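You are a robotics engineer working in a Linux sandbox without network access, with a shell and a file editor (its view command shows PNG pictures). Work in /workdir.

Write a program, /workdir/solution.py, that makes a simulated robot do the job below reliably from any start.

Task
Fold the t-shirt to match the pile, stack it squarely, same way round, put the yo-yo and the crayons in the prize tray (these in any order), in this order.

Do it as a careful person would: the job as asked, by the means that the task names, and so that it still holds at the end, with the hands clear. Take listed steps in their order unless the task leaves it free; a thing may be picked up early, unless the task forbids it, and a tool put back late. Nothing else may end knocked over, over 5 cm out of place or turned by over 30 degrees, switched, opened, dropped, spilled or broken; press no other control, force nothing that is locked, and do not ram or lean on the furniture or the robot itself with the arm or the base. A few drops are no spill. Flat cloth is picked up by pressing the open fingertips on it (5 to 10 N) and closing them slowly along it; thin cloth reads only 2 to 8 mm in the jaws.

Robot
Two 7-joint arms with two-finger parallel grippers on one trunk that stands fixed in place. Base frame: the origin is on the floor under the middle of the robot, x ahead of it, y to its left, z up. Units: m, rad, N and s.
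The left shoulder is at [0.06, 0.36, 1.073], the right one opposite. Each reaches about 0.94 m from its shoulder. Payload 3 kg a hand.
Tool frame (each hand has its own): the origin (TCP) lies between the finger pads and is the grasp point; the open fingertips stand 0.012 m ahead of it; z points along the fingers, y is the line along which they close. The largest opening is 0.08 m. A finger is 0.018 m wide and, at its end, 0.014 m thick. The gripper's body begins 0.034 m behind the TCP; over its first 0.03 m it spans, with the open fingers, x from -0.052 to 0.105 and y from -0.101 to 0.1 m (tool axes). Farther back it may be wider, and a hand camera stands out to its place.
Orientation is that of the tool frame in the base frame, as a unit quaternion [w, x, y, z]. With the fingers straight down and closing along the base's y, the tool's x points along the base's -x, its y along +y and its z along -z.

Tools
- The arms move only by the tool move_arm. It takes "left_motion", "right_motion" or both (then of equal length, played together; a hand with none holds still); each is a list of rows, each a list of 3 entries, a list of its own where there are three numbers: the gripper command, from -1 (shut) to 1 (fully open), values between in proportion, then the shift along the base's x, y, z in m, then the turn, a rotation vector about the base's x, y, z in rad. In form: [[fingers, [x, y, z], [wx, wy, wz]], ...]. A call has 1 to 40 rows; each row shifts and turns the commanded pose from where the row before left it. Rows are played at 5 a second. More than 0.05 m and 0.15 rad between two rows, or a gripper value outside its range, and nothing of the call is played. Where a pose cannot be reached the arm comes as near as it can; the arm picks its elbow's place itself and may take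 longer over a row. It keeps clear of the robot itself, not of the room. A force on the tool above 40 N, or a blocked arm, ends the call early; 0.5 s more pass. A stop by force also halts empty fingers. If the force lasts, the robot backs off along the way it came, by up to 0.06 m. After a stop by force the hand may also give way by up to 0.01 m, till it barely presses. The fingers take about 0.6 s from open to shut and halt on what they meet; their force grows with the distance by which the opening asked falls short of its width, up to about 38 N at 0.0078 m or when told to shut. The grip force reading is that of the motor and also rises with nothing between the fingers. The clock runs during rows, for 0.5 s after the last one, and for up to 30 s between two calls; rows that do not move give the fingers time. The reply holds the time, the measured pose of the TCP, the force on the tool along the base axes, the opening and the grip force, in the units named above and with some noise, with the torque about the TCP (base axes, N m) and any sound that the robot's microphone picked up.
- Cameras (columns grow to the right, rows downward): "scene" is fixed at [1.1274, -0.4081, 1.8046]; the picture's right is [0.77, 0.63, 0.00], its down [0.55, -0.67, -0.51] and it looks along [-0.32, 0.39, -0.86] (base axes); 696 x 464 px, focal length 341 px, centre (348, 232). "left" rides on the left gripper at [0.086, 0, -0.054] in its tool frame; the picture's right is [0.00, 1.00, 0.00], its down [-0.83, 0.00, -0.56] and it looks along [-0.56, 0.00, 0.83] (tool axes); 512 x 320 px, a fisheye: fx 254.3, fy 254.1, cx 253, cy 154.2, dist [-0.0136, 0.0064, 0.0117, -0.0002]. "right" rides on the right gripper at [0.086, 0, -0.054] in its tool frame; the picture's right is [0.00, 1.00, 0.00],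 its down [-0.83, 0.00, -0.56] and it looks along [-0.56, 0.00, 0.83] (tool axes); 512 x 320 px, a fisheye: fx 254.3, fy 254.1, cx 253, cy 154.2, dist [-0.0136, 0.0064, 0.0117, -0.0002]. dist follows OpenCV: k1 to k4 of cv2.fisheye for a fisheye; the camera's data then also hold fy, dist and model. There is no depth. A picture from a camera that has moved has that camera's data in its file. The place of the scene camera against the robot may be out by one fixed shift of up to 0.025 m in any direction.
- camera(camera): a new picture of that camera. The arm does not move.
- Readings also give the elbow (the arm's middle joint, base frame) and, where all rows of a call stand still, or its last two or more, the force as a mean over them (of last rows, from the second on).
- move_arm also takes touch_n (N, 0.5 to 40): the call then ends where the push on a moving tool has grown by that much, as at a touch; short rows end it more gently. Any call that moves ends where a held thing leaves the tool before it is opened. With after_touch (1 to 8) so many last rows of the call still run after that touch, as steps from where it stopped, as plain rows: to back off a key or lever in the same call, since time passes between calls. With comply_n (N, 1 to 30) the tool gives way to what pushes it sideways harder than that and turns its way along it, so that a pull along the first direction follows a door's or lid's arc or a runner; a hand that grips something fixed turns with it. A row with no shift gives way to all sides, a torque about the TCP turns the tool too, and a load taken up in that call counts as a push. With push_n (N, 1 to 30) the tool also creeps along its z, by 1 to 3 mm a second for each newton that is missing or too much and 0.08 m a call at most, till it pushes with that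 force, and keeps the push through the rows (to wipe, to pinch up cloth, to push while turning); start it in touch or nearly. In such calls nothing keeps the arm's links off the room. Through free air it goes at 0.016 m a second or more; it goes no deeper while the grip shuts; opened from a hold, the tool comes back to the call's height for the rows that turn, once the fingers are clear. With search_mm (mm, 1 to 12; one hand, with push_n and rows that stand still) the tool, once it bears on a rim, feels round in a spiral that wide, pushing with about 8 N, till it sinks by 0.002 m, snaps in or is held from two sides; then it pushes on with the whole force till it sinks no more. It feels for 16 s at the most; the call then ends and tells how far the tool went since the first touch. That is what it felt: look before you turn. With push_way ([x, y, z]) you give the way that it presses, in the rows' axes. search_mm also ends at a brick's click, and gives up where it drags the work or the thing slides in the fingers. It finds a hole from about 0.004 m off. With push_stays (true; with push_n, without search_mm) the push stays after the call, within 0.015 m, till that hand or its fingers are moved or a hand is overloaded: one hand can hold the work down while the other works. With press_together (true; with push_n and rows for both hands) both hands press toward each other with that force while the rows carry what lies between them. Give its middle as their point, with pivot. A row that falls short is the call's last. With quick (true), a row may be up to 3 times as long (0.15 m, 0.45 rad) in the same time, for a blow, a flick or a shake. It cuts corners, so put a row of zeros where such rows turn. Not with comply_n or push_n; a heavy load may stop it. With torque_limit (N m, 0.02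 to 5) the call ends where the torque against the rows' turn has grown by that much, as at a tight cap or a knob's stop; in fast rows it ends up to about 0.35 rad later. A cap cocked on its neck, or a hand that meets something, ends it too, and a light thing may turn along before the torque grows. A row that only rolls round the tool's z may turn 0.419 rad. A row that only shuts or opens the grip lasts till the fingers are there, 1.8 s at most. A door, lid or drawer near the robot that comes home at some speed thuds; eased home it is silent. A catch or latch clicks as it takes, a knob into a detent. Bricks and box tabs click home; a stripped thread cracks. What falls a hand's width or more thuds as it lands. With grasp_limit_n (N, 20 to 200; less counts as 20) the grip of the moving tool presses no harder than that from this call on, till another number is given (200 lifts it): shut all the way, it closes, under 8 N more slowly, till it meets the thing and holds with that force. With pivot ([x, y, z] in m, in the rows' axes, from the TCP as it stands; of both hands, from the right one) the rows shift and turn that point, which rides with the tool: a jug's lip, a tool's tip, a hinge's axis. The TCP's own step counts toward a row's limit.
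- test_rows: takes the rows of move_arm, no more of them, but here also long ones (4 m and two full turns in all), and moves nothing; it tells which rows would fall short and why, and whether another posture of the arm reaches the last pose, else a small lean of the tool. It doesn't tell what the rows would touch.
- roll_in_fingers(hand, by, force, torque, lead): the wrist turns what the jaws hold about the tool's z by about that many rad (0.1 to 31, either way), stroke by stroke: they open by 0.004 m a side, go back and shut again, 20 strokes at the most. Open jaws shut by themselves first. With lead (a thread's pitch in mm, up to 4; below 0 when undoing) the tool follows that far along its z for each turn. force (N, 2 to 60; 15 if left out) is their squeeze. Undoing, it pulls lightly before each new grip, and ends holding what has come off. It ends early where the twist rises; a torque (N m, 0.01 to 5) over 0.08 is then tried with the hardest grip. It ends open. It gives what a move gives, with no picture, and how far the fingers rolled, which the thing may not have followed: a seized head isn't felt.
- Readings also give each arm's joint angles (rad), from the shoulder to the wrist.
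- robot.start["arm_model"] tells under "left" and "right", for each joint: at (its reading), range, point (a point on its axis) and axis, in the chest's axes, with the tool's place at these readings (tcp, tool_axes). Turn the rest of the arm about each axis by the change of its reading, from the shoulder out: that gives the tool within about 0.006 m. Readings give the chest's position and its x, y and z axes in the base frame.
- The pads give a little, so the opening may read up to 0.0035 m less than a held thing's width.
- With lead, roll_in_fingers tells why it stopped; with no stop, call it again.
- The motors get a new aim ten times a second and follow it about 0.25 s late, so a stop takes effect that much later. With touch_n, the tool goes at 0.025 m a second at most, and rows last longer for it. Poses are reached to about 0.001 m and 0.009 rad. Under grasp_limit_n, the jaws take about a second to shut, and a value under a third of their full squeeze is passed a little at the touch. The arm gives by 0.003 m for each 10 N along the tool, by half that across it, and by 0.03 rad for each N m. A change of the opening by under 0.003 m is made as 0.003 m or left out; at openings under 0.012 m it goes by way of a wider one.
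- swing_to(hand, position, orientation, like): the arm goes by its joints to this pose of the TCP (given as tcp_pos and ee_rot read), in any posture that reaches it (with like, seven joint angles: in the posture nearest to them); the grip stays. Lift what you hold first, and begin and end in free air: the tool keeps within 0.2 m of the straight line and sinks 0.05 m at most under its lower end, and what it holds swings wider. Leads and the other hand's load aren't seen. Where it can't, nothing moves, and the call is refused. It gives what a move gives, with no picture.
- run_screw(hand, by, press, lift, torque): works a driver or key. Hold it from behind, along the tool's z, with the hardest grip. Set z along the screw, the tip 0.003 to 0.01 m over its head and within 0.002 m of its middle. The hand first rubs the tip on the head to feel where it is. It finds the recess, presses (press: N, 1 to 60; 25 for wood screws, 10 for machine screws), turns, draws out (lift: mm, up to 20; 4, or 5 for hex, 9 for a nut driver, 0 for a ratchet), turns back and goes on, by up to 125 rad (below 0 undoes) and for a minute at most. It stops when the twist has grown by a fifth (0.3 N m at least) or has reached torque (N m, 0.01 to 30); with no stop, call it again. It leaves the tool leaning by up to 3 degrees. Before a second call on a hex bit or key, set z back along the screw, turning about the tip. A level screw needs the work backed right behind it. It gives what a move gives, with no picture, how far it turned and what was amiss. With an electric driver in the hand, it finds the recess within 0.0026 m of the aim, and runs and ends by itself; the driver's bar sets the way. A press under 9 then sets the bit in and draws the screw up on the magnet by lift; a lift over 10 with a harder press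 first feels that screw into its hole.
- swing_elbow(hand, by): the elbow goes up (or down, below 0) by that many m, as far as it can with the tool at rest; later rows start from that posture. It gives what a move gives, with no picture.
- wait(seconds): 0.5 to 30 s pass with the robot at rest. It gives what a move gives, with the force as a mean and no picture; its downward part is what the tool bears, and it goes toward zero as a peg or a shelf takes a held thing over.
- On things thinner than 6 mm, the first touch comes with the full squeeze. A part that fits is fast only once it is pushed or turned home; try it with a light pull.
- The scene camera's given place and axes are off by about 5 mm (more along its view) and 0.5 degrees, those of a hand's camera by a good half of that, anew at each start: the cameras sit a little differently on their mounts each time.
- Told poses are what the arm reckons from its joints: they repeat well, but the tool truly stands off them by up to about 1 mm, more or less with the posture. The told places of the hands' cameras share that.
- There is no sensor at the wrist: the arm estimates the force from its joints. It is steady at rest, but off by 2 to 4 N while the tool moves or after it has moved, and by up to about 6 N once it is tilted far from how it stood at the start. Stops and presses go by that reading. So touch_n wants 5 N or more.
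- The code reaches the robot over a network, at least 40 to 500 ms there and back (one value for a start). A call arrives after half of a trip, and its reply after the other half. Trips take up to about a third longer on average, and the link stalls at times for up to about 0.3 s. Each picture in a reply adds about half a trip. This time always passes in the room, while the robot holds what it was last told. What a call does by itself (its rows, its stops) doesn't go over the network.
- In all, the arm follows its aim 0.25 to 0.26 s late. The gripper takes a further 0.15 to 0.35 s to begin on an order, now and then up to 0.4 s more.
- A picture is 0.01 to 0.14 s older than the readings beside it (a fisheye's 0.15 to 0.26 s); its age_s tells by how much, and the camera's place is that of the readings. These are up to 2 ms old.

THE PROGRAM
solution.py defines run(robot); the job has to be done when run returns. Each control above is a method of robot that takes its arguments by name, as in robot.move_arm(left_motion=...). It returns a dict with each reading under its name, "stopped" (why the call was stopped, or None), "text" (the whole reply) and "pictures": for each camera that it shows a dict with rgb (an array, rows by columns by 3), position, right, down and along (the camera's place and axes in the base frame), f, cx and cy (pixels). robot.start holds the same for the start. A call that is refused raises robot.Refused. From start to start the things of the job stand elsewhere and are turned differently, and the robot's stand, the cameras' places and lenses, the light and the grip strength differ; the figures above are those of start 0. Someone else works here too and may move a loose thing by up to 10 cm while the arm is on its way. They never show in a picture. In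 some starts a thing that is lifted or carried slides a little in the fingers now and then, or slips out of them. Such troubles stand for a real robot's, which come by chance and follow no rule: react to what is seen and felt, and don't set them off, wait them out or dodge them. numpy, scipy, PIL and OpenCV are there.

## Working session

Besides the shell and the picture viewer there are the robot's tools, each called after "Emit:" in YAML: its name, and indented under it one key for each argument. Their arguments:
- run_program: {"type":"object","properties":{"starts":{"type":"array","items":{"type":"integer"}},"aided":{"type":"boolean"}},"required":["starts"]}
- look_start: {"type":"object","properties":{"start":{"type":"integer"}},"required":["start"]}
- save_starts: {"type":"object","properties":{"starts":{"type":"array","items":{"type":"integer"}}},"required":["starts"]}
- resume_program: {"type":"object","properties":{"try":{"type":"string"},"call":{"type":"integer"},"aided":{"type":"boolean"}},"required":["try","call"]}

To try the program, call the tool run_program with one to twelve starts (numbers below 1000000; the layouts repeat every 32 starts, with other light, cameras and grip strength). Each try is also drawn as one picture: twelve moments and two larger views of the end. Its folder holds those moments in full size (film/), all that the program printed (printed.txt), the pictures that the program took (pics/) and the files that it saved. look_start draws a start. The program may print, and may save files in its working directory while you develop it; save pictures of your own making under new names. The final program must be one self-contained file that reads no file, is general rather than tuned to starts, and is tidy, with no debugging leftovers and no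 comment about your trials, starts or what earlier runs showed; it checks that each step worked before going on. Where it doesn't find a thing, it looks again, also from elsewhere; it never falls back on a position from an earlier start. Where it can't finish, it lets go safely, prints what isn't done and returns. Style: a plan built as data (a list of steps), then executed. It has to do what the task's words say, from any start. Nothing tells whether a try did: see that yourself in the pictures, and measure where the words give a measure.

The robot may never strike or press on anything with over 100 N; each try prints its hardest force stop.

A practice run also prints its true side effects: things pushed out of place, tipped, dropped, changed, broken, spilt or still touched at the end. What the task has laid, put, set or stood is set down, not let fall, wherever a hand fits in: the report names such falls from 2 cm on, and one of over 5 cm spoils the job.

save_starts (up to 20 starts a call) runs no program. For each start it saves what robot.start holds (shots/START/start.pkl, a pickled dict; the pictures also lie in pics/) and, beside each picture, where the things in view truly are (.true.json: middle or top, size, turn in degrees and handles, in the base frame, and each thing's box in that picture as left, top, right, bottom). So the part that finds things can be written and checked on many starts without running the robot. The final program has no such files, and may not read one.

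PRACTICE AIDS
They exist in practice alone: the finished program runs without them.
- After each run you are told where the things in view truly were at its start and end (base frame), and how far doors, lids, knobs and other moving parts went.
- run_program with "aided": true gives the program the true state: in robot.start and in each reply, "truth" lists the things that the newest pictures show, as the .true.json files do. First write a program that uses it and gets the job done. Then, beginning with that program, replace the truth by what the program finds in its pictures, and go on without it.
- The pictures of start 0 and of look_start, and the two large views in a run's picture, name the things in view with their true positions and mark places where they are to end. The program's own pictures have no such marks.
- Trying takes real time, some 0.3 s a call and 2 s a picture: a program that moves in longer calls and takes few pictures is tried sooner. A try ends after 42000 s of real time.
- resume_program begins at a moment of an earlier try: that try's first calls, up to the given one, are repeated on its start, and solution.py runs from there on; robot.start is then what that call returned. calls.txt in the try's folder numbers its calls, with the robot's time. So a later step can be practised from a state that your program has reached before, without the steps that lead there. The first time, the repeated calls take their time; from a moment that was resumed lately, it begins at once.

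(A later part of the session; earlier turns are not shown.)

```bash
cd /workdir && cat src/a_head.py src/c_arms.py
```

```text
"""Fold a t-shirt like those on its pile, stack it there, then put the two toys in the prize tray."""
from collections import Counter
from contextlib import suppress
from dataclasses import dataclass
from functools import partial
from itertools import islice, product
import re
from typing import Callable
import os, pickle, sys, time  #dbg

import cv2
import numpy as np
from scipy import ndimage
from scipy.spatial import cKDTree
from scipy.spatial.transform import Rotation
LOG = open('log.txt', 'w') if os.path.basename(os.path.dirname(os.getcwd())) == 'runs' else None  #dbg
DBG = os.environ.get('DBG')  #dbg
def log(*a): print(*a, file=LOG or sys.stdout, flush=True)  #dbg
np.set_printoptions(precision=3, suppress=True, linewidth=200)  #dbg


class Trouble(Exception):
    """A step did not go as it should."""


class OutOfReach(Trouble):
    """The arms cannot carry out a plan. Nothing has moved."""


# ---------------------------------------------------------------- plane geometry

def unit(v):
    return np.asarray(v, float) / (np.linalg.norm(v, axis=-1, keepdims=True) + 1e-12)


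def length(v):
    return np.linalg.norm(v, axis=-1)


def bearing(v):
    return np.arctan2(v[..., 1], v[..., 0])


def way(angle):
    return np.stack([np.cos(angle), np.sin(angle)], -1)


def wrap(angle, period=2 * np.pi):
    return (angle + period / 2) % period - period / 2


def turned(points, angle):
    return np.asarray(points) @ way(np.array([angle, angle + np.pi / 2]))


def at_height(xy, z):
    xy = np.asarray(xy, float)[..., :2]
    return np.concatenate([xy, np.full_like(xy[..., :1], z)], -1)


def along_edges(corners, step):
    """Evenly spaced points round a polygon."""
    pairs = zip(corners, np.roll(corners, -1, 0))
    return np.vstack([np.linspace(p, q, max(1, round(length(q - p) / step)), endpoint=False) for p, q in pairs])


def covering(corners, step=0.05):
    """Points round a polygon and across its inside."""
    rim = along_edges(corners, step)
    return np.vstack([rim, (rim[::2] + rim.mean(0)) / 2, rim.mean(0)])


def edge_directions(outline, reach=2):
    return unit(np.roll(outline, -reach, 0) - np.roll(outline, reach, 0))


@dataclass
class Box:
    """A rectangle on the table; size[0] is measured along its angle."""
    centre: np.ndarray
    size: np.ndarray
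    angle: float

    @classmethod
    def around(cls, points, angle=None):
        """The tightest box round the points: at the given angle, else with its long side first."""
        if angle is None:
            _, size, degrees = cv2.minAreaRect(np.float32(points * 1000))
            angle = np.radians(degrees + 90 * (size[1] > size[0]))
        local = turned(points, -angle)
        return cls(turned((local.min(0) + local.max(0)) / 2, angle), np.ptp(local, axis=0), angle)

    def facing(self, direction):
        """The same box, with its angle that of the side nearest to the direction."""
        quarters = round(float(wrap(direction - self.angle)) / (np.pi / 2))
        return Box(self.centre, np.roll(self.size, quarters), wrap(self.angle + quarters * np.pi / 2))

    def local(self, points):
        return turned(points - self.centre, -self.angle)

    def place(self, points):
        return self.centre + turned(points, self.angle)

    def corners(self, inset=0.0):
        return self.place(np.array([[1, 1], [-1, 1], [-1, -1], [1, -1]]) * (self.size / 2 - inset))

    def outside(self, points):
        """How far each point lies beyond the box's edges (below 0 inside)."""
        return (np.abs(self.local(points)) - self.size / 2).max(-1)


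# ---------------------------------------------------------------- the arms
# A pose is [x, y, z, yaw, lean x, lean y]. At yaw 0 the jaws close along y and the camera is on the robot's side;
# the lean is how far, and which way, the fingers point away from straight down.

SIDE = {'left': 1, 'right': -1}
OTHER = {'left': 'right', 'right': 'left'}
SHOULDER = {hand: np.array([0.06, 0.36 * side, 1.073]) for hand, side in SIDE.items()}
WRIST_BACK, WRIST_ASIDE = 0.207, 0.088
EASY_STRETCH, UTMOST_STRETCH, SAFE_STRETCH = (0.26, 0.695), (0.26, 0.714), (0.24, 0.715)
UPRIGHT_REACH, LEANING_REACH, RAISED_REACH = (0.31, 0.78), (0.22, 0.85), (0.2, 0.89)
NEAR_HAND_REACH, FAR_HAND_REACH, STACKING_REACH = (0.33, 0.85), (0.25, 0.77), (0.23, 0.85)
YAW_MIDDLE, YAW_PLAY = -0.785, 2.65
FINGERTIP, WIDE_OPEN = 0.012, 0.08
CAMERA_PLACE, CAMERA_SIGHT = np.array([0.086, 0, -0.054]), unit([-0.36, 0, 0.93])
HAND_BALLS = np.array([[0, 0.065, -0.065], [0, -0.065, -0.065], [0.07, 0, -0.065], [0, 0, -0.14], [0, 0, -0.25]])
BALL_RADII = np.array([0.07, 0.07, 0.07, 0.09, 0.17])
ROW_TIME, OUT_OF_REACH = 0.2, 'out of reach'
LOOKOUT = {hand: np.array([0.52, 0.36 * side, 1.33, 0, -0.42, 0]) for hand, side in SIDE.items()}
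ASIDE = {hand: np.array([0.42, 0.58 * side, 1.25, 0, -0.2, 0]) for hand, side in SIDE.items()}


def tool_axes(pose):
    turn = Rotation.from_rotvec([pose[5], -pose[4], 0]) * Rotation.from_rotvec([0, 0, pose[3]])
    return turn.as_matrix() * [-1, 1, -1]


def overstretch(hand, position, leans, limits=EASY_STRETCH):
    """How much too near to the shoulder, or too far from it, the wrist would be."""
    tilt = length(leans)[..., None]
    fingers = np.concatenate([leans * np.sinc(tilt / np.pi), -np.cos(tilt)], -1)
    arm = position - WRIST_BACK * fingers - SHOULDER[hand]
    stretch = np.hypot((arm * fingers).sum(-1), length(np.cross(arm, fingers)) - WRIST_ASIDE)
    return np.maximum(np.maximum(limits[0] - stretch, stretch - limits[1]), 0)


def pose_at(hand, position, yaw, lean=(0, 0), level=False, limits=EASY_STRETCH):
    """A pose with as little added lean as the reach asks for. A level one keeps both fingertips equally high."""
    position = np.asarray(position, float)
    direction = way(yaw) if level else unit((position - SHOULDER[hand])[:2])
    added = np.linspace(-1.2, 1.2, 241)
    leans = lean + added[:, None] * direction
    allowed = (length(leans) <= max(0.8, length(lean))) & ((leans @ direction <= 0.43) | (not level))
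    cost = overstretch(hand, position, leans, limits) + 1e-3 * np.abs(added) + ~allowed
    return np.r_[position, yaw, leans[cost.argmin()]]


def reach_to_spare(hand, points, reach=LEANING_REACH):
    radius = length(np.asarray(points)[..., :2] - SHOULDER[hand][:2])
    return np.minimum(radius - reach[0], reach[1] - radius)


def middle_yaw(hand, position):
    return bearing(position[..., :2] - SHOULDER[hand][:2]) + SIDE[hand] * YAW_MIDDLE


def yaws_for(hand, position, closing):
    """The yaws within the wrist's range at which the jaws close along the given line."""
    middle = middle_yaw(hand, position)
    offsets = wrap(bearing(closing) + np.array([np.pi, -np.pi]) / 2 - middle)
    return middle + offsets[np.abs(offsets) < YAW_PLAY]


def hand_balls(path):
    """The room that a hand and its wrist want at each pose, as the middles of some balls."""
    return np.array([pose[:3] + HAND_BALLS @ tool_axes(pose).T for pose in path])


def crowding(one, other):
    return np.max(BALL_RADII + BALL_RADII[:, None] - length(one[:, None] - other[:, :, None]), initial=0)


def viewing_pose(hand, target, height):
    """The hand's camera looks at the target from that height: from straight above, or as nearly as the arm reaches."""
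    for share in np.arange(0, 0.7, 0.02):
        eye = target + at_height(share * (SHOULDER[hand] - target), height)
        lean = np.array([np.arctan2(target[0] - eye[0], height) + np.arcsin(CAMERA_SIGHT[0]), 0])
        position = eye - tool_axes(np.r_[eye, 0, lean]) @ CAMERA_PLACE
        if not overstretch(hand, position, lean, (0, EASY_STRETCH[1])):
            break
    return pose_at(hand, position, 0, lean)


def shifted(hand, pose, by):
    return pose_at(hand, pose[:3] + by, pose[3], pose[4:])


class Arms:
    def __init__(self, robot):
        self.robot, self.reading, self.casts = robot, robot.start, {}
        self.gap = {hand: self.width(hand) for hand in SIDE}
        self.gap = {h: 0. if robot.start[h + '_grasp_force'] > 3 else self.gap[h] for h in SIDE}; self.calls = self.shots = 0; self.t0 = time.time(); self.truth = {}  #dbg

    def width(self, hand):
        return self.reading[hand + '_gripper_width']

    def pose(self, hand):
        position = np.array(self.reading[hand + '_tcp_pos'])
        axes = Rotation.from_quat(np.roll(self.reading[hand + '_ee_rot'], -1)).as_matrix()
        lean = axes[:2, 2] / np.sinc(np.arccos(np.clip(-axes[2, 2], -1, 1)) / np.pi)
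        yaw = bearing(-Rotation.from_rotvec([-lean[1], lean[0], 0]).apply(axes[:, 0]))
        middle = middle_yaw(hand, position)
        return np.r_[position, middle + wrap(yaw - middle), lean]

    def rows(self, hand, poses):
        axes = [tool_axes(pose) for pose in poses]
        fingers = float(np.clip(2 * self.gap[hand] / WIDE_OPEN - 1, -1, 1))
        return [[fingers, (poses[i + 1] - poses[i])[:3].tolist(),
                 Rotation.from_matrix(axes[i + 1] @ axes[i].T).as_rotvec().tolist()] for i in range(len(poses) - 1)]

    def play(self, rows, **options):
        """Returns why the rows were cut short, if they were."""
        for first in range(0, max(map(len, rows.values())), 40):
            motions = {hand + '_motion': own[first:first + 40] for hand, own in rows.items()}
            self.reading = self.robot.move_arm(**motions, **options)
            d = self.reading; self.calls += 1; log('%3d %-10s t=%.1f r=%.0f' % (self.calls, [n for n in (sys._getframe(k).f_code.co_name for k in range(2, 7)) if n not in ('play', 'follow', 'move', 'jaws', '<listcomp>')][0][:10], d['clock'], time.time() - self.t0), *['%s %s F%s w%.1f q%s' % (h[0], self.pose(h), d[h + '_contact_force'], d[h + '_gripper_width'] * 1e3, np.round(d[h + '_joint angles'], 1)) for h in rows], (d['stopped'] or '')[:70], [l[:260] for l in d['text'].split('\n') if 'reach' in l or 'sound' in l or 'thud' in l] or '')  #dbg
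            if self.reading['stopped'] or OUT_OF_REACH in self.reading['text']:
                return self.reading['stopped'] or OUT_OF_REACH
        return None

    def move(self, paths, speed=0.22, ease=1, **options):
        """The hands go together through their poses. Ease is the number of rows over which the speed changes."""
        paths = {hand: np.atleast_2d(path) for hand, path in paths.items()}
        count = max(map(len, paths.values()))
        stops = np.stack([np.vstack([self.pose(hand), path] + [path[-1]] * (count - len(path)))
                          for hand, path in paths.items()], 1)
        track = [stops[:1]] * ease
        for start, end in zip(stops, stops[1:]):
            step = end - start
            seconds = max(length(step[:, :3]).max() / speed, length(step[:, 3:] * [1, 1.2, 1.2]).max() / 0.65, ROW_TIME)
            track.append(np.linspace(start, end, int(np.ceil(seconds / ROW_TIME)) + 1)[1:])
        track = np.concatenate(track + [stops[-1:]] * (ease - 1))
        track = np.array([track[i:i + ease].mean(0) for i in range(len(track) - ease + 1)])
        track = np.array([[pose_at(hand, pose[:3], pose[3], pose[4:], limits=SAFE_STRETCH)
                           for hand, pose in zip(paths, poses)] for poses in track])
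        for _ in range(3):
            stopped = self.follow(list(paths), track, **options)
            now = np.array([self.pose(hand) for hand in paths])
            reached = length((track - now)[..., :3]).sum(1).argmin()
            if stopped != OUT_OF_REACH or reached > len(track) - 3:
                break
            track = np.concatenate([[now], track[reached + 2:]])
        if not options and length((track[-1] - now)[:, :3]).max() > 0.015:
            raise Trouble(f'a move ended early ({stopped})')
        return stopped

    def follow(self, hands, track, **options):
        steps = np.diff(track, axis=0)
        sizes = np.maximum(length(steps[..., :3]) / 0.049, length(steps[..., 3:] * [1, 1.2, 1.2]) / 0.135).max(1)
        track = np.concatenate([track[:1]] + [np.linspace(*ends, int(size) + 2)[1:] for *ends, size in zip(track, track[1:], sizes)])
        return self.play({hand: self.rows(hand, track[:, i]) for i, hand in enumerate(hands)}, **options)

    def shortfall(self, paths):
        """By how much the arms would miss these poses, going there from where they are. An idle one goes aside."""
        motions, count = {}, max(map(len, paths.values()))
        for hand in SIDE:
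            path = paths.get(hand, [ASIDE[hand]] * count)
            approach = np.linspace(self.pose(hand), shifted(hand, path[0], [0, 0, 0.12]), 7)
            approach[1:] = [pose_at(hand, pose[:3], pose[3], pose[4:]) for pose in approach[1:]]
            motions[hand + '_motion'] = self.rows(hand, [*approach, *path])
        misses = re.findall(r'short by (\S+) m and (\S+) rad', (text := self.robot.test_rows(**motions)['text']))
        self.calls += 1; log('%3d test' % self.calls, [p[0][3:] for p in paths.values()], text[:170].replace('\n', '|'))  #dbg
        return max((float(metres) + 0.1 * float(angle) for metres, angle in misses), default=float('short' in text))

    def jaws(self, hands, gap, **options):
        self.gap.update(dict.fromkeys(hands, gap))
        self.play({hand: self.rows(hand, [self.pose(hand)] * 2) for hand in hands}, **options)

    def touch_down(self, hand, distance, force=6):
        return self.move({hand: self.pose(hand) - [0, 0, distance, 0, 0, 0]}, speed=0.008, touch_n=force)

    def travel(self, goals, safe_z):
        """Through free air: up to the safe height, across, and down. Hands that stand close together draw apart to turn."""
        def ways_out(poses):
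            between = np.sum([SIDE[hand] * at_height(pose, 0) for hand, pose in poses.items()], 0)
            apart = unit(between) * max(0, 0.36 - length(between)) / 2 * (len(poses) == 2)
            for hand, pose in poses.items():
                off_trunk = max(0, 0.3 - pose[0]) * (SIDE[hand] * pose[1] < 0.1)
                raised = shifted(hand, pose, [off_trunk, 0, max(0, safe_z - pose[2])])
                yield [raised, shifted(hand, raised, SIDE[hand] * apart)] if apart.any() else [raised]
        leaving, coming = ways_out({hand: self.pose(hand) for hand in goals}), ways_out(goals)
        self.move({hand: [*out, *back[::-1], goals[hand]] for hand, out, back in zip(goals, leaving, coming)}, ease=2)

    def untwist(self, hand):
        """Brings the elbow back over the line from shoulder to hand if it has wandered off. The hand has to be in free air."""
        joints, pose = self.reading[hand + '_joint angles'], self.pose(hand)
        swing = -SIDE[hand] * float(bearing(pose[:3] - SHOULDER[hand]))
        if abs(joints[2]) > 0.55:
            like = [swing, 0, 0, joints[3], 0, joints[5], float(np.clip(swing + SIDE[hand] * pose[3], -2.8, 2.8))]
            with suppress(self.robot.Refused):
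                self.calls += 1  #dbg
                self.reading = self.robot.swing_to(hand=hand, position=self.reading[hand + '_tcp_pos'],
                                                   orientation=self.reading[hand + '_ee_rot'], like=like)
            log('%3d untwist' % self.calls, hand, self.reading['clock'], np.round(joints, 1), np.round(self.reading[hand + '_joint angles'], 1), self.pose(hand) - pose, self.reading['stopped'])  #dbg

    def picture(self, hand):
        if self.width(hand) < WIDE_OPEN - 0.003:
            self.jaws([hand], WIDE_OPEN)
        reply = self.robot.camera(camera=hand)
        self.calls += 1; self.shots += 1; p = reply['pictures'][hand]; name = 'p%03d_%s' % (self.shots, hand); pickle.dump(dict(p, truth=reply.get('truth')), open(name + '.pkl', 'wb')); cv2.imwrite(name + '.png', p['rgb'][..., ::-1]); log('%3d' % self.calls, name, *[{k: v for k, v in t.items() if k not in ('name', 'box', 'corners')} for t in reply.get('truth') or [] if t['name'] == 'orange t-shirt'])  #dbg
        picture = Picture(reply['pictures'][hand], self.casts.get(hand))
        self.casts[hand] = picture.cast
        return picture
```

```bash
cd /workdir && cat src/h_toys.py src/i_plan.py
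```

```text
# ---------------------------------------------------------------- the toys

TOY_FORCE, TOY_GRIP = 20, 0.018
# A toy is set down on the tray's floor, or let go just over it where the rim is in the way of a far-leaning hand.
TRAY_FLOORS = (0.004, 0.012, 0.02)
# A toy in a corner of the tray has its middle this far from the edges.
NOOK = 0.042
CARRY_HEIGHT = 0.042
LIFTED = np.array([0, 0, CARRY_HEIGHT, 0, 0, 0])


def is_round(toy):
    return toy.size[0] < 1.3 * toy.size[1]


def rim_of(toy):
    """Points round a toy, from its middle."""
    return way(np.arange(8) * np.pi / 4) * toy.size[1] / 2 if is_round(toy) else along_edges(toy.corners(), 0.02) - toy.centre


def lies_within(tray, toy):
    return tray.outside(toy.centre + rim_of(toy)).max() < 0.004


def strain(hand, position, lean):
    """The cost of reaching beyond what is easy; it is over 1 for what is out of reach."""
    return 4 * overstretch(hand, position, lean) + 10 * (overstretch(hand, position, lean, UTMOST_STRETCH) > 0)


class Job(Stacker):
    def locate(self, name, picture):
        """Updates a thing's place from a picture that shows the whole of it."""
        view = picture.from_above(self.table.z + 0.7 * HEIGHT[name])
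        found = [blob for blob in things_in(view, name, self.table.from_edge > -0.02)[:1] if wholly_seen(blob, view)]
        if found:
            self.table.things[name] = Box.around(GRID[found[0]])
            log('   found', name, self.table.things[name]); draw(self, picture, None, along_edges(self.table.things[name].corners(), 0.008), 0.7 * HEIGHT[name], self.table.things[name].centre, (150, 120))  #dbg
        return bool(found)

    def find(self, name):
        last, extent = self.table.things[name].centre, self.table.extent
        sweep = [(extent.place(extent.size * share), 0.55) for share in product((0.1, -0.2), (0.25, 0, -0.25))]
        for target, height in [(last, 0.32), (last + [0.05, 0], 0.55), *sweep]:
            if self.locate(name, self.look(target, height)):
                if length(self.table.things[name].centre - target) > 0.04 or height > 0.4:
                    self.locate(name, self.look(self.table.things[name].centre, 0.32))
                return self.table.things[name]
        raise Trouble(f'the {name} is not in sight')

    def grasps(self, name, hand):
        """The best ways to take the toy across its width, one for each tilt of the hand: (cost, tilt, pose).

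        A hand that leans far out may also take it short of its middle."""
        toy, found = self.table.things[name], []
        closings = way(np.arange(0, np.pi, np.pi / 12) if is_round(toy) else np.array([toy.angle + np.pi / 2]))
        yaws = np.concatenate([yaws_for(hand, toy.centre, closing) for closing in closings])
        for tilt, short in [*product(np.arange(-0.7, 0.45, 0.1), [0]), *product((-0.7, -0.6, -0.45), [0.25 * toy.size[0] - 0.003])]:
            poses = [np.r_[toy.centre + short * way(yaw), self.table.z + TOY_GRIP, yaw, tilt * way(yaw)] for yaw in yaws]
            costs = [strain(hand, pose[:3], pose[4:]) + 10 * self.table.clash(pose, WIDE_OPEN, [name])
                     + 0.004 * abs(pose[3] - middle_yaw(hand, pose)) for pose in poses]
            if min(costs) < 1:
                found.append((min(costs) + 0.03 * abs(tilt) + short, tilt, poses[np.argmin(costs)]))
        return found

    def plan_carry(self, name, places, misfit, floors=(0,)):
        """The best (cost, hand, pose to take, pose to put) for moving a toy to one of the places, keeping it level.

        misfit(places, rim) rates the places, given the outline of the toy and the fingers about its middle.
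        The floors are the heights at which it may be let go."""
        toy, plans = self.table.things[name], []
        for hand in SIDE:
            for (cost, tilt, take), twist in product(self.grasps(name, hand), np.arange(-2.55, 2.6, 0.15)):
                yaw = middle_yaw(hand, places.mean(0)) + twist
                put = np.r_[turned(take[:2] - toy.centre, yaw - take[3]), take[2], yaw, tilt * way(yaw)]
                fingers = Box(put[:2], np.array([0.022, toy.size[1] + 0.04]), yaw).corners()
                fits = cost + misfit(places, np.vstack([turned(rim_of(toy), yaw - take[3]), fingers])) + 0.002 * abs(yaw - take[3])
                fits += 10 * (np.abs(yaw - middle_yaw(hand, places)) > YAW_PLAY)
                for floor in floors:
                    shifts = at_height(places, floor)
                    costs = fits + 3 * (floor - floors[0]) + strain(hand, put[:3] + shifts, put[4:])
                    best = np.argsort(costs)[:25]
                    if costs[best[0]] < min([1] + [plan[0] for plan in plans]):
                        costs = costs[best] + 20 * self.table.clash(put, toy.size[1] + 0.008, [name], shifts[best])
                        plans.append((costs.min(), hand, take, put + np.pad(shifts[best[costs.argmin()]], (0, 3))))
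        return min(plans, key=lambda plan: plan[0], default=None)

    def draw_nearer(self, name):
        """Presses the fingertips lightly on a toy that cannot be taken where it lies, and slides it toward the robot."""
        arms, table, toy = self.arms, self.table, self.table.things[name]
        hand = min(SIDE, key=lambda hand: length(toy.centre - SHOULDER[hand][:2]))
        outward, middle = bearing(toy.centre - SHOULDER[hand][:2]), middle_yaw(hand, toy.centre)
        spots = toy.centre + np.vstack([[0, 0], rim_of(Box(toy.centre, toy.size - 0.03, toy.angle))])

        def cost(pose):
            barred = table.clash(pose, 0, [name]) > 0 or abs(pose[3] - middle) > YAW_PLAY
            return strain(hand, pose[:3], pose[4:]) + 10 * barred + length(pose[:2] - toy.centre) + 0.1 * length(pose[4:] - 0.7 * way(outward))
        press = min((np.r_[spot, table.z + HEIGHT[name] + fingertip_drop(tilt), middle + wrap(angle + np.pi - middle), tilt * way(angle)]
                     for spot, tilt, angle in product(spots, (0.55, 0.7, 0.82), angles_about(outward, 0.6))), key=cost)
        pulls = at_height(-0.11 * way(angles_about(outward, 0.6)), 0)
        pull = max(pulls, key=lambda pull: min(0.06, table.room(toy.centre + np.outer((0.5, 1), pull[:2]), [name]).min())
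                   - 5 * table.clash(press, 0, [name], np.outer((0.5, 1), pull)).max())
        log('draw_nearer', name, hand, press, pull)  #dbg
        if cost(press) > 1:
            raise OutOfReach(f'no hand gets at the {name}')
        arms.gap[hand] = 0.015
        arms.travel({**ASIDE, hand: shifted(hand, press, [0, 0, 0.02])}, table.z + 0.14)
        if not arms.move({hand: press - [0, 0, 0.008, 0, 0, 0]}, speed=0.008, touch_n=5):
            raise Trouble(f'the fingers did not meet the {name}')
        arms.move({hand: arms.pose(hand) + np.pad(pull, (0, 3))}, speed=0.04, push_n=5, push_way=[0, 0, -1])
        arms.move({hand: arms.pose(hand) + LIFTED}, speed=0.1)
        toy.centre = toy.centre + pull[:2]

    def draw_tray_in(self):
        """Where the hands do not reach two of the tray's corners, one hooks its near rim and draws it in a little."""
        arms, table, tray = self.arms, self.table, self.find('tray')
        hand = max(SIDE, key=lambda hand: reach_to_spare(hand, tray.centre))
        if np.sum(reach_to_spare(hand, tray.corners(NOOK), RAISED_REACH) > 0) > 1:
            return
        face = tray.facing(bearing(tray.centre - SHOULDER[hand][:2]))
        inside = at_height(face.place([0.026 - face.size[0] / 2, 0]), table.z + HEIGHT['tray'])
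        middle = middle_yaw(hand, inside)
        yaw = middle + np.clip(wrap(face.angle + np.pi - middle), -YAW_PLAY, YAW_PLAY)
        hook = pose_at(hand, inside, yaw, limits=UTMOST_STRETCH)
        path = [hook, hook - np.pad(0.036 * way(face.angle), (0, 4))]
        log('draw_tray_in', hook, strain(hand, hook[:3], hook[4:]), [table.clash(pose, PINCH_GAP, ['tray']) for pose in path])  #dbg
        if strain(hand, inside, hook[4:]) < 1 and not any(table.clash(pose, PINCH_GAP, ['tray']) for pose in path):
            arms.gap[hand] = PINCH_GAP
            arms.travel({**ASIDE, hand: hook + LIFTED}, table.z + 0.14)
            arms.move({hand: path}, speed=0.02, touch_n=10)
            arms.move({hand: arms.pose(hand) + LIFTED}, speed=0.05)

    def way_between(self, name, hand, take, put):
        """Poses low over the table from one place to another, by way of a point that keeps hand and toy off other things."""
        vias = np.vstack([(take + put)[:2] / 2, GRID[::16, ::16][self.table.from_edge[::16, ::16] > 0.03]])
        costs, poses = 0.01 * (length(vias - take[:2]) + length(vias - put[:2])), []
        for share in np.linspace(0, 1, 13):
            pose = take + share * (put - take) + LIFTED
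            pose[4:] = turned(take[4:], pose[3] - take[3])
            shifts = at_height((vias - vias[0]) * (1 - abs(2 * share - 1)), 0)
            places = pose[:3] + shifts
            costs += self.table.clash(pose, WIDE_OPEN, [name], shifts - [0, 0, 0.01]) + 3 * overstretch(hand, places, pose[4:])
            for cloth in ['pile'] if self.on_pile else ['pile', 'shirt']:
                costs += np.maximum(0.055 - self.table.things[cloth].outside(places[:, :2]), 0)
            poses.append(pose + np.pad(shifts, ((0, 0), (0, 3))))
        return np.array(poses)[:, costs.argmin()]

    def check_grip(self, name, hand):
        if abs(self.arms.width(hand) - self.table.things[name].size[1]) > 0.015 or 'left the tool' in self.arms.reading['text']:
            raise Trouble(f'the {name} is not in the jaws')

    def set_down(self, name, hand, put):
        """Lowers the hand. Where it meets something, it tries again a little nearer to the tray's middle."""
        arms, tray = self.arms, self.table.things['tray']
        inward = -np.sign(tray.local(put[:2]))
        for nudge in np.array([[0, 0], [0.007, 0.007], [0.007, -0.007]]):
            spot = put + np.pad(turned(nudge * inward, tray.angle), (0, 4))
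            if nudge.any():
                arms.move({hand: [arms.pose(hand) + LIFTED / 4, spot + LIFTED]}, speed=0.05)
            arms.move({hand: spot - [0, 0, 0.001, 0, 0, 0]}, speed=0.012, touch_n=7)
            if arms.pose(hand)[2] < put[2] + 0.0065:
                return True
            self.check_grip(name, hand)
        return False

    def carry(self, name, hand, take, put):
        arms, toy = self.arms, self.table.things[name]
        log('carry', name, hand, take, put)  #dbg
        arms.gap[hand] = WIDE_OPEN
        arms.travel({**ASIDE, hand: shifted(hand, take, -0.06 * tool_axes(take)[:, 2])}, self.table.z + 0.14)
        arms.move({hand: take}, speed=0.02, touch_n=10)
        view = arms.picture(hand).from_above(take[2])
        between = view['seen'] & (length(GRID - toy.centre) < 0.02)
        log('   between', between.sum(), view['table'][between].sum())  #dbg
        if length((arms.pose(hand) - take)[:3]) > 0.006 or (view['table'] & between).sum() > 0.6 * between.sum():
            raise Trouble(f'the {name} is not between the fingers')
        arms.jaws([hand], 0, grasp_limit_n=TOY_FORCE)
        self.check_grip(name, hand)
        arms.move({hand: self.way_between(name, hand, take, put)}, speed=0.15, ease=2)
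        self.check_grip(name, hand)
        if not self.set_down(name, hand, put):
            arms.move({hand: self.way_between(name, hand, put, take)}, speed=0.15, ease=2)
            raise Trouble(f'something is in the way of the {name}')
        arms.jaws([hand], arms.width(hand) + 0.01)
        arms.move({hand: arms.pose(hand) + 1.5 * LIFTED}, speed=0.1)
        turn = put[3] - take[3]
        self.table.things[name] = Box(put[:2] + turned(toy.centre - take[:2], turn), toy.size, toy.angle + turn)

    def put_in_tray(self, name):
        """The first toy has to leave room for the second. Where no hand reaches both a toy and the tray, the toy is
        passed on by way of the table."""
        others, shifted_in_tray = [self.table.things[other] for other in TOYS if other != name], False
        for _ in range(6):
            tray, toy = self.find('tray'), self.find(name)
            nearest = max(SIDE, key=lambda hand: reach_to_spare(hand, tray.centre))
            nooks, is_first = tray.corners(NOOK), any(tray.outside(other.centre) > 0 for other in others)
            remote = 4 * np.maximum(0.03 - reach_to_spare(nearest, nooks), 0)

            def room_left(outlines):
                return length(outlines[..., None, :] - nooks).min(-2)

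            def in_tray(spots, rim):
                outline = spots[:, None] + rim
                margins = [tray.size[i] / 2 - 0.005 - np.abs(tray.local(outline)[..., i]).max(1) for i in (0, 1)]
                margins = np.array(margins + [other.outside(outline).min(1) for other in others])
                hogging = np.min(np.interp(room_left(outline), (0, 0.047, 0.06), (0.24, 0.006, 0)) + remote - remote.min(), -1)
                return (10 * np.maximum(0.003 - margins, 0) + np.maximum(0.011 - margins, 0)).sum(0) + is_first * hogging

            def on_table(spots, rim):
                spare = np.minimum(self.table.room(spots, [name]), reach_to_spare(nearest, spots, UPRIGHT_REACH))
                return 3 * np.maximum(0.13 - spare, 0) + 0.02 * length(spots - tray.centre)
            inside = tray.outside(toy.centre) < -0.012
            leaves_room = not is_first or room_left(toy.centre + rim_of(toy)).max() > 0.036
            if inside and (shifted_in_tray or leaves_room and lies_within(tray, toy)):
                return
            plan = self.plan_carry(name, GRID[::2, ::2][tray.outside(GRID[::2, ::2]) < -0.02], in_tray, TRAY_FLOORS)
            hard_to_take = reach_to_spare(nearest, toy.centre, UPRIGHT_REACH) < 0.08 or self.table.room(toy.centre, [name]) < 0.08
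            if hard_to_take and not inside and (not plan or plan[0] > 0.08):
                plan = self.plan_carry(name, GRID[::8, ::8][self.table.from_edge[::8, ::8] > 0.1], on_table)
            log('plan', plan)  #dbg
            shifted_in_tray = inside
            if inside and (not plan or plan[0] > 0.25):
                return
            if plan:
                self.carry(name, *plan[1:])
            elif hard_to_take:
                self.draw_nearer(name)
            else:
                raise OutOfReach('the tray is out of reach')
        raise Trouble(f'the {name} is not in the tray')

    def check_tray(self):
        tray = self.find('tray')
        for name in TOYS:
            if not lies_within(tray, self.find(name)):
                raise Trouble(f'the {name} is not in the tray')

    def back_off(self):
        """Sets down what the hands hold and takes them away."""
        arms = self.arms
        for hand in SIDE:
            if not arms.gap[hand] and arms.width(hand) > 0.025:
                arms.touch_down(hand, arms.pose(hand)[2] - self.table.z - 0.015)
        holding = [hand for hand in SIDE if not arms.gap[hand] and arms.pose(hand)[2] > self.table.z + 0.1]
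        if holding:
            arms.move({hand: shifted(hand, arms.pose(hand), [0, 0, self.table.z + 0.09 - arms.pose(hand)[2]]) for hand in holding}, speed=0.12)
        if shut := [hand for hand in SIDE if not arms.gap[hand]]:
            self.let_go(shut)

    def clear_work_area(self):
        """Moves aside any toy that lies where the shirt is to be spread."""
        _, neck, angle = self.lay_site(('right', 'left'), self.fold_line(-1), self.table.things['pile'].centre, TOYS)
        area, heap = Box.around(neck + turned(PATTERN, angle), angle), self.table.things['shirt']
        lane = Box.around(np.vstack([self.home.corners(), (self.berth or self.home).corners()]))
        places = GRID[::8, ::8][self.table.from_edge[::8, ::8] > 0.05]
        places = places[np.minimum(heap.outside(places), lane.outside(places)) > 0.08]
        for name in 3 * TOYS:
            if area.outside(self.table.things[name].corners()).min() < 0.04:
                toy = self.find(name)

                def misfit(spots, rim):
                    outline = spots[:, None] + rim
                    return (np.maximum(0.12 - area.outside(outline).min(1), 0) + 0.03 * length(spots - toy.centre)
                            + 3 * np.maximum(0.035 - self.table.room(outline, [name]).min(1), 0))
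                plan = self.plan_carry(name, places, misfit)
                log('park', name, area, plan)  #dbg
                if plan and area.outside(plan[3][:2]) > area.outside(toy.centre) + 0.02:
                    self.carry(name, *plan[1:])

    def withdraw(self):
        self.arms.travel(ASIDE, self.table.z + 0.2 if self.table else LOOKOUT['left'][2])


# ---------------------------------------------------------------- the plan

@dataclass
class Step:
    """After a failure, mend runs and the plan goes on from so many steps back. When the tries are used up, or the
    clock is past the step's patience (s), the job goes on if the step is not vital; otherwise only those that tidy up follow."""
    aim: str
    action: Callable
    tries: int = 3
    back: int = 0
    mend: Callable = None
    vital: bool = True
    tidies: bool = False
    patience: float = np.inf


PLAN = [
    Step('find the things on the table', Job.survey, tries=2),
    Step('feel the height of the table', Job.feel_table),
    Step('measure the pile', Job.measure_pile),
    Step('move the toys out of the way', Job.clear_work_area, tries=5, vital=False),
    Step('lay the shirt flat', Job.lay_flat, tries=4, patience=800),
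    Step('fold its sides under', Job.fold_sides, tries=4, back=1, patience=750),
    Step('see that they are even', Job.check_strip, tries=4, back=2, patience=750),
    Step('slide the pile to where both hands reach it', Job.fetch_pile, mend=Job.see_pile),
    Step('fold the shirt in half onto the pile', Job.stack, back=2, patience=800),
    Step('see that it lies neatly', Job.check_stack, back=5, mend=Job.unstack, vital=False, patience=650),
    Step('bring the tray within reach', Job.draw_tray_in, tries=1, vital=False),
    Step('slide the pile back', Job.return_pile, tries=5, mend=Job.find_pile_again, vital=False, tidies=True),
    *(Step(f'put the {toy} in the tray', partial(Job.put_in_tray, name=toy), tries=8, vital=False) for toy in TOYS),
    Step('see that both toys lie in the tray', Job.check_tray, tries=2, back=2, vital=False),
    Step('take the hands away', Job.withdraw, tidies=True),
]


def attempt(job, action):
    """Returns whether the action worked. If not, the hands have let go."""
    try:
        action(job)
        return True
    except (Trouble, job.arms.robot.Refused) as trouble:
        print('Trouble:', trouble)
        log('trouble', trouble)  #dbg
        with suppress(Trouble, job.arms.robot.Refused):
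            job.back_off()
        return False


def run(robot):
    job, failures, done = Job(robot), Counter(), {}
    index, given_up = 0, False
    while index < len(PLAN):
        step = PLAN[index]
        log('STEP', step.aim)  #dbg
        done[step.aim] = (step.tidies or not given_up) and attempt(job, step.action)
        if not done[step.aim] and (step.tidies or not given_up):
            failures[index] += 1
            if failures[index] % step.tries and job.arms.reading['clock'] < step.patience:
                if not step.mend or attempt(job, step.mend) or not job.on_pile:
                    index -= step.back
                continue
            given_up = given_up or step.vital
        index += 1
    undone = [aim for aim in done if not done[aim]]
    print('Not done: ' + '; '.join(undone) if undone else 'All done.')
```

```bash
cd /workdir && cat src/f_fold.py
```

```text
# ---------------------------------------------------------------- spreading and folding the shirt

INSET, STRIP_LENGTH = 0.018, 0.475
# Folding a side under, per waypoint: how far inward and how high the hands go, and their share of the way to the fold line.
SLEEVE_TUCK = np.array([[0, 0, 0], [0.015, 0.06, 0.3], [0.08, 0.145, 0.7], [0.19, 0.178, 1],
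                        [0.125, 0.138, 1], [0.095, 0.072, 1], [-0.016, 0.022, 1]])
SIDE_TUCK = np.array([[0, 0, 0], [0.015, 0.06, 0.4], [0.06, 0.11, 0.8], [0.13, 0.115, 1], [-0.016, 0.022, 1]])


def shoulder_point(y):
    """The pattern's place just inside the shoulder seam at that distance from the middle line."""
    return np.array([np.interp(abs(y), *np.array([NECK_SIDE, SHOULDER_END]).T[::-1]) - INSET, y])


class Folder(Worker):
    def table_axis(self):
        return self.table.extent.angle + np.pi / 2

    def plan_drawing_out(self, shirt, corner):
        hand = 'right' if reach_to_spare('right', corner.grip) > min(0.02, reach_to_spare('left', corner.grip)) else 'left'
        hanging = DIAGONAL - 0.01
        cloth = covering(np.array([[0.03, 0], [-0.3, 0.1], [-hanging, 0.08], [-hanging, -0.08], [-0.3, -0.1]]))
        holds = [(hand, [0, 0], LEANING_REACH), (hand, [-hanging - 0.035, 0], UPRIGHT_REACH), ('right', [0, 0], LEANING_REACH),
                 ('left', [0.08 - hanging, 0.08], UPRIGHT_REACH), ('left', [0.08 - hanging, -0.08], UPRIGHT_REACH)]
        _, goal, heading = self.table.best_site(cloth, holds, angles_about(self.table_axis() + np.pi, 0.6), shirt.middle)
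        log('draw_out', hand, corner.grip, _, goal, heading)  #dbg
        twist = wrap(heading - bearing(corner.pointing)) + np.pi / 2
        route, = lay_routes([corner.grip], [goal], [descent(hanging, hanging)], way(heading), wrap(twist))
        return self.plan_paths([{hand: Grip(turned(corner.pointing, np.pi / 2), route[:-1])}]), goal, way(heading)

    def draw_out(self, shirt):
        """Lifts the heap by a corner and lays it out long, to the right. The hand keeps hold; returns it and its way."""
        def promise(corner):
            """The shirt's own corners stick out far and are about square; those on the near side are seen best."""
            spare = min(0, max(reach_to_spare(hand, corner.grip) for hand in SIDE), self.table.room(corner.grip) + 0.02)
            offset = corner.place - shirt.middle
            known = self.first_corner is not None and length(corner.place - self.first_corner) < 0.06
            return length(offset) - 0.1 * offset[0] - 0.15 * abs(corner.sharpness - 0.7) + 10 * spare + 0.1 * known
        for corner in sorted(shirt.corners, key=promise, reverse=True):
            with suppress(OutOfReach):
                paths, goal, direction = self.plan_drawing_out(shirt, corner)
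                self.pinch(paths, 0.045)
                self.lift_and_lay(paths)
                self.first_corner, self.table.things['shirt'].centre = goal, goal - direction * DIAGONAL / 2
                return *paths, direction
        raise Trouble('no corner of the shirt is within reach')

    def plan_spread(self, places, closings, near, sleeve_hand, trail):
        """Plans to lay the shirt out between a sleeve's tip and the opposite corner of the hem.

        It trails away from the robot (1) or toward it (-1). The hand at the sleeve has to reach the trailing shoulder afterwards."""
        span, hanging = places['left'] - places['right'], 0.37
        ends = {hand: np.array([0, side * (length(span) - 0.01) / 2]) for hand, side in SIDE.items()}
        cloth = covering(np.array([[-0.02, 0.28], [-0.02, -0.28], [0.35, -0.1], [0.33, 0.03], [0.2, 0.22]]) * [trail, SIDE[sleeve_hand]])
        holds = [(hand, end + [trail * back, 0], reach) for hand, end in ends.items()
                 for back, reach in ((0, LEANING_REACH), (hanging + 0.035, RAISED_REACH))]
        holds.append((sleeve_hand, [trail * 0.27, 0], UPRIGHT_REACH))
        _, origin, angle = self.table.best_site(cloth, holds, angles_about(self.table_axis() - np.pi / 2, 0.6), near)
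        log('spread', length(span), _, origin, angle)  #dbg
        routes = lay_routes([places[hand] for hand in SIDE], origin + turned(list(ends.values()), angle), [descent(hanging, hanging)] * 2, -trail * way(angle))
        return {hand: Grip(closings[hand], route) for hand, route in zip(SIDE, routes)}

    def open_out(self, shirt):
        """Takes a corner and then the one that hangs lowest from it, and lays the shirt out between the two.

        The first corner belongs in the right hand. If that cannot reach it, the left one brings it over.
        Should the two not be the ends of a diagonal, the next try begins with the second."""
        hand, direction = self.draw_out(shirt)
        held = self.arms.pose(hand)[:2]
        if hand == 'left':
            self.let_go([hand], 0.02 * direction)
            shirt = self.see_shirt()
            held = max(shirt.corners, key=lambda c: c.place @ direction).grip
        elif not (shirt := self.shirt_in(self.look(held - 0.42 * direction, 0.45, 'left'))):
            raise Trouble('the shirt is not in sight')
        corner = max(shirt.corners, key=lambda c: length(c.place - held) + 0.15 * c.sharpness)
        if length(corner.grip - held) < 0.75 * DIAGONAL:
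            if hand == 'right':
                self.let_go([hand])
            self.first_corner = corner.place
            return
        closings = {'right': turned(direction, np.pi / 2), 'left': turned(corner.pointing, np.pi / 2)}
        self.lay(self.plan_spread({'right': held, 'left': corner.grip}, closings, shirt.middle, 'right', -1))
        self.first_corner = self.arms.pose('left')[:2]

    def lay_site(self, hands, points, near, ignore=()):
        """Where to lay the shirt that the hands hold by two points of one side, the first at the shoulder.

        They have to reach its other side as well, and both have to reach its waist."""
        side, half = np.sign(points[0][1]), self.half_width
        cloth = covering(PATTERN[::9])
        cloth[:, 1] = side * np.minimum(side * cloth[:, 1], np.interp(cloth[:, 0], (HEM[0], 0), (HEM[1] + 0.01, half + 0.025)))
        holds = []
        for hand, point, waist_reach in zip(hands, points, (NEAR_HAND_REACH, FAR_HAND_REACH)):
            holds += [(hand, point, UPRIGHT_REACH), (hand, [point[0], -side * half], LEANING_REACH),
                      (hand, [point[0], -side * (SLEEVE[1] + 0.035)], RAISED_REACH), (hand, [WAIST, SIDE[hand] * 0.08], waist_reach)]
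        angles = angles_about(self.table_axis() + np.pi * (hands[0] == 'right'), 0.9)

        def in_the_way(necks, angle):
            """The cost of how far the folded strip would have to be dragged along, or the pile's berth be moved aside."""
            x, y = np.moveaxis(turned(along_edges(self.berth.corners(), 0.04) - necks[:, None], -angle) - [WAIST, 0], -1, 0)
            along, aside = STRIP_LENGTH / 2 + 0.04 - x * np.sign(x.mean(1))[:, None], half + 0.04 - y * np.sign(y.mean(1))[:, None]
            along, aside = (np.max(need * (other > 0.02), 1, initial=0) for need, other in ((along, aside), (aside, along)))
            return np.minimum(0.5 * along + 10 * np.maximum(along - 0.17, 0), 0.5 * aside + 60 * aside ** 2)

        def drawback(necks, angle):
            overhang = np.maximum(0.02 - sample(self.table.from_edge, necks[:, None] + turned(cloth, angle)).min(1), 0)
            return 5 * overhang + (in_the_way(necks, angle) if self.berth else 0)
        return self.table.best_site(cloth, holds, angles, near, ignore, drawback)

    def lay(self, grips):
        """Lays the shirt out with both hands. Waypoints in the air that lie too far off are drawn in."""
        for row in range(1, len(LIFT) + len(LAY) - 2):
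            for hand in 2 * list(SIDE):
                outward = grips[hand].route[row, :2] - SHOULDER[hand][:2]
                for grip in grips.values():
                    grip.route[row, :2] -= unit(outward) * max(0, length(outward) - RAISED_REACH[1])
        paths = self.plan_paths([grips])
        middle_line = np.mean([grip.route[len(LIFT):, :2] for grip in grips.values()], 0)
        self.pinch(paths)
        self.lift_and_lay(paths, taut=True)
        self.let_go(paths, 0.02 * unit(middle_line[-1] - middle_line[0]))
        self.table.things['shirt'].centre = middle_line.mean(0)

    def plan_flat(self, shirt, side, least_flatness=0.5):
        """Plans to take a shoulder and the hem's corner below it and lay the shirt flat, face up."""
        points = np.array([shoulder_point(side * (self.half_width + 0.01)), (HEM + [0.015, -0.015]) * [1, side]])
        cloth = GRID[shirt.blob]
        away = length(cloth - shirt.place((HEM + [-0.03, 0.03]) * [1, side]))
        if away.min() > 0.14 or shirt.flatness(points[0], 0.045) < least_flatness:
            return None
        places = np.array([shirt.inside(shirt.spot(points[0])), cloth[away < away.min() + 0.032].mean(0)])
        doubt = away.min() - 0.1 * shirt.flatness(SLEEVE * [1, side], 0.1)
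        if not shirt.face_up:
            points, side = points * [1, -1], -side
        points[1] = points[0] + unit(points[1] - points[0]) * length(places[1] - places[0])
        above_middle = np.abs(points[:, 1]) - PINCH_GAP / 2
        descents = [descent(above + SLEEVE[1], above + edge[1]) for above, edge in zip(above_middle, (SLEEVE, HEM))]
        plans = []
        for hands in (('left', 'right'), ('right', 'left')):
            awkward = sum(10 * max(0, -reach_to_spare(hand, place)) for hand, place in zip(hands, places))
            awkward += 10 * max(0, SIDE[hands[0]] * (places[1] - places[0])[1] - 0.05)
            if awkward < 0.5:
                misfit, neck, angle = self.lay_site(hands, points, shirt.middle)
                direction = turned([0, side], angle)
                routes = lay_routes(places, neck + turned(points, angle) - direction * PINCH_GAP / 2, descents, direction)
                grips = {hand: Grip(way(shirt.angle + np.pi / 2), route) for hand, route in zip(hands, routes)}
                plans.append((misfit + awkward + doubt, grips))
                log('plan_lay', hands, misfit, neck, wrap(angle), direction)  #dbg
        return min(plans, key=lambda plan: plan[0], default=None)

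    def plan_diagonal(self, shirt, side):
        """Plans to take a sleeve's tip and the opposite corner of the hem, and to lay the shirt with its chest up."""
        corners = [shirt.corner_at(SLEEVE * [1, side], 0.07), shirt.corner_at(HEM * [1, -side], 0.06)]
        if not all(corners):
            return None
        sleeve_hand = 'left' if corners[0].place[1] > corners[1].place[1] else 'right'
        corners = dict(zip((sleeve_hand, OTHER[sleeve_hand]), corners))
        spare = min(reach_to_spare(hand, corner.grip) for hand, corner in corners.items())
        beyond = (shirt.neck - corners['left'].place) @ turned(corners['right'].place - corners['left'].place, np.pi / 2)
        places = {hand: corner.grip for hand, corner in corners.items()}
        closings = {hand: turned(corner.pointing, np.pi / 2) for hand, corner in corners.items()}
        return -spare, self.plan_spread(places, closings, shirt.middle, sleeve_hand, 1 if (beyond > 0) == shirt.face_up else -1)

    def fold_line(self, side):
        """The two ends of a side's fold in the pattern."""
        return np.array([shoulder_point(side * self.half_width), [HEM[0] + INSET, side * self.half_width]])

    def lies_flat(self, shirt):
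        ends = np.array([self.fold_line(side) for side in (1, -1)])
        spare = max(min(reach_to_spare(hand, shirt.place(ends[:, 0])).min(), reach_to_spare(OTHER[hand], shirt.place(ends[:, 1])).min())
                    for hand in SIDE)
        log('   flat?', shirt.face_up, spare, shirt.flatness(HEM * [1, 0], 0.11), shirt.flatness(0 * HEM, 0.1), [shirt.flatness(SLEEVE * [1, side], 0.1) for side in (1, -1)])  #dbg
        return (shirt.recognised and shirt.print_shows() and spare > 0 and shirt.flatness(HEM * [1, 0], 0.11) > 0.75
                and shirt.flatness(np.zeros(2), 0.1) > 0.7)

    def lay_by(self, planner, shirt):
        """Lays the shirt out anew, from the side that suits best. Returns whether there was one."""
        plans = [plan for side in (1, -1) if (plan := planner(shirt, side)) and plan[0] < 0.8]
        for _, grips in sorted(plans, key=lambda plan: plan[0]):
            with suppress(OutOfReach):
                log('DO', getattr(planner, '__name__', 'plan_flat (again)'))  #dbg
                self.lay(grips)
                return True
        return False

    def lay_flat(self):
        half_done, self.shirt, turn_over = self.shirt, None, False
        if half_done:
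            self.lay_by(partial(self.plan_flat, least_flatness=0), half_done)
        for _ in range(4):
            shirt = self.see_shirt()
            if self.lies_flat(shirt):
                self.shirt = shirt
                return
            turn_over = shirt.recognised and not (shirt.face_up or turn_over)
            planners = (self.plan_diagonal, self.plan_flat) if turn_over else (self.plan_flat, self.plan_diagonal)
            if not (shirt.recognised and any(self.lay_by(planner, shirt) for planner in planners)):
                self.open_out(shirt)
        raise Trouble('the shirt does not lie flat')

    def fold_under(self, shirt, side, narrower=0.0):
        """Lifts one side by its fold line till the rest of it hangs, and lays it back so that this trails underneath."""
        line, outward = self.fold_line(side), turned([0, side], shirt.angle)
        line[:, 1] -= side * narrower
        outline = turned(shirt.outline - shirt.neck, -shirt.angle)
        hem = outline[outline[:, 0] < HEM[0] + 0.04]
        gathered = np.clip(HEM[1] - (side * hem[:, 1]).max(), 0, 0.03)
        at_hem = hem[length(hem - [HEM[0] - 0.02, line[1, 1] - side * gathered / 2]).argmin()] + [INSET, 0]
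        places = [shirt.inside(shirt.spot(line[0])), shirt.inside(shirt.place(at_hem))]
        line[:, 0] = turned(places - shirt.neck, -shirt.angle)[:, 0]
        sleeve_out = (side * outline[:, 1]).max() > HEM[1] + 0.025
        back, up, share = (SLEEVE_TUCK if sleeve_out else SIDE_TUCK).T
        grips = []
        for place, goal, end in zip(places, shirt.place(line) - 0.012 * outward, (1, -1)):
            taut = 0.01 * end * np.minimum(up / 0.07, 1) * share
            track = place + np.outer(share, goal - place) - np.outer(back, outward) + np.outer(taut, way(shirt.angle))
            grips.append(Grip(outward, np.c_[track, np.maximum(up, PINCH_HEIGHT), 0 * up]))
        log('fold_under', side, sleeve_out, gathered, turned(places - shirt.neck, -shirt.angle).ravel())  #dbg
        paths = self.plan_paths([dict(zip(SIDE, grips)), dict(zip(SIDE, grips[::-1]))])
        self.pinch(paths)
        top = up.argmax() + 1
        for part in (slice(1, top), slice(top, None)):
            self.arms.move({hand: path[part] for hand, path in paths.items()}, speed=0.16, ease=3)
            self.check_held(paths)
            part.start == 1 and snap(self)  #dbg
        self.let_go(paths, 0.02 * outward)

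    def see_strip(self):
        """Looks at the shirt with its sides folded in. Returns its outline in the axes of its box."""
        shirt = self.shirt = self.see_shirt(height=0.45)
        box = Box.around(shirt.outline).facing(self.heading)
        x, y = box.local(shirt.outline).T
        sides = [(np.abs(x + 0.01) < 0.3 * box.size[0]) & (y * side > 0) for side in (1, -1)]
        self.strip = Box.around(shirt.outline, box.angle + np.mean([np.polyfit(x[edge], y[edge], 1)[0] for edge in sides]))
        aside = self.strip.local(shirt.letters.mean(0))[1] if shirt.face_up else 0
        shirt.adopt(self.strip.place([self.strip.size[0] / 2 - 2 * NECK_SIDE[0], aside]), self.strip.angle)
        return self.strip.local(shirt.outline)

    def fold_sides(self):
        """Folds under the side whose sleeve lies spread out, then the other one unless it lies folded already."""
        shirt, self.shirt = self.shirt, None
        first = max((1, -1), key=lambda side: shirt.flatness(SLEEVE * [1, side], 0.1))
        self.heading = shirt.angle
        self.fold_under(shirt, first)
        shirt = self.see_shirt((shirt.neck, shirt.angle), 0.55)
        if Box.around(shirt.outline).size[1] < 2 * self.half_width + 0.02:
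            return
        if not shirt.recognised:
            raise Trouble('the shirt has lost its shape')
        x, y = turned(shirt.outline - shirt.neck, -shirt.angle).T
        excess = np.max(first * y[np.abs(x - WAIST) < 0.02], initial=0) - self.half_width
        log('   excess', excess)  #dbg
        self.fold_under(shirt, -first, np.clip(excess / 2, -0.008, 0.008))

    def check_strip(self):
        """A strip that is uneven, but still lies straight and face up, is kept in mind to be laid out again."""
        x, y = self.see_strip().T
        edges = np.abs(y[np.abs(x + 0.02) < 0.18])
        log('   strip', self.strip, 'widths', [np.ptp(np.r_[0, y[np.abs(x - k) < 0.01]]).round(3) for k in (-0.2, -0.1, 0, 0.1, 0.18)], 'print', self.strip.local(self.shirt.neck), edges.min().round(3), edges.max().round(3))  #dbg
        if not self.shirt.face_up or self.strip.size[0] < STRIP_LENGTH - 0.06 or self.strip.size[1] > 2 * HEM[1]:
            self.shirt = None
            raise Trouble('the shirt has lost its shape')
        if (abs(self.strip.local(self.shirt.neck)[1]) > 0.018 or self.strip.size[0] < STRIP_LENGTH - 0.017
                or np.abs(edges - self.half_width).max() > 0.024):
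            raise Trouble('the sides are not folded evenly')
```

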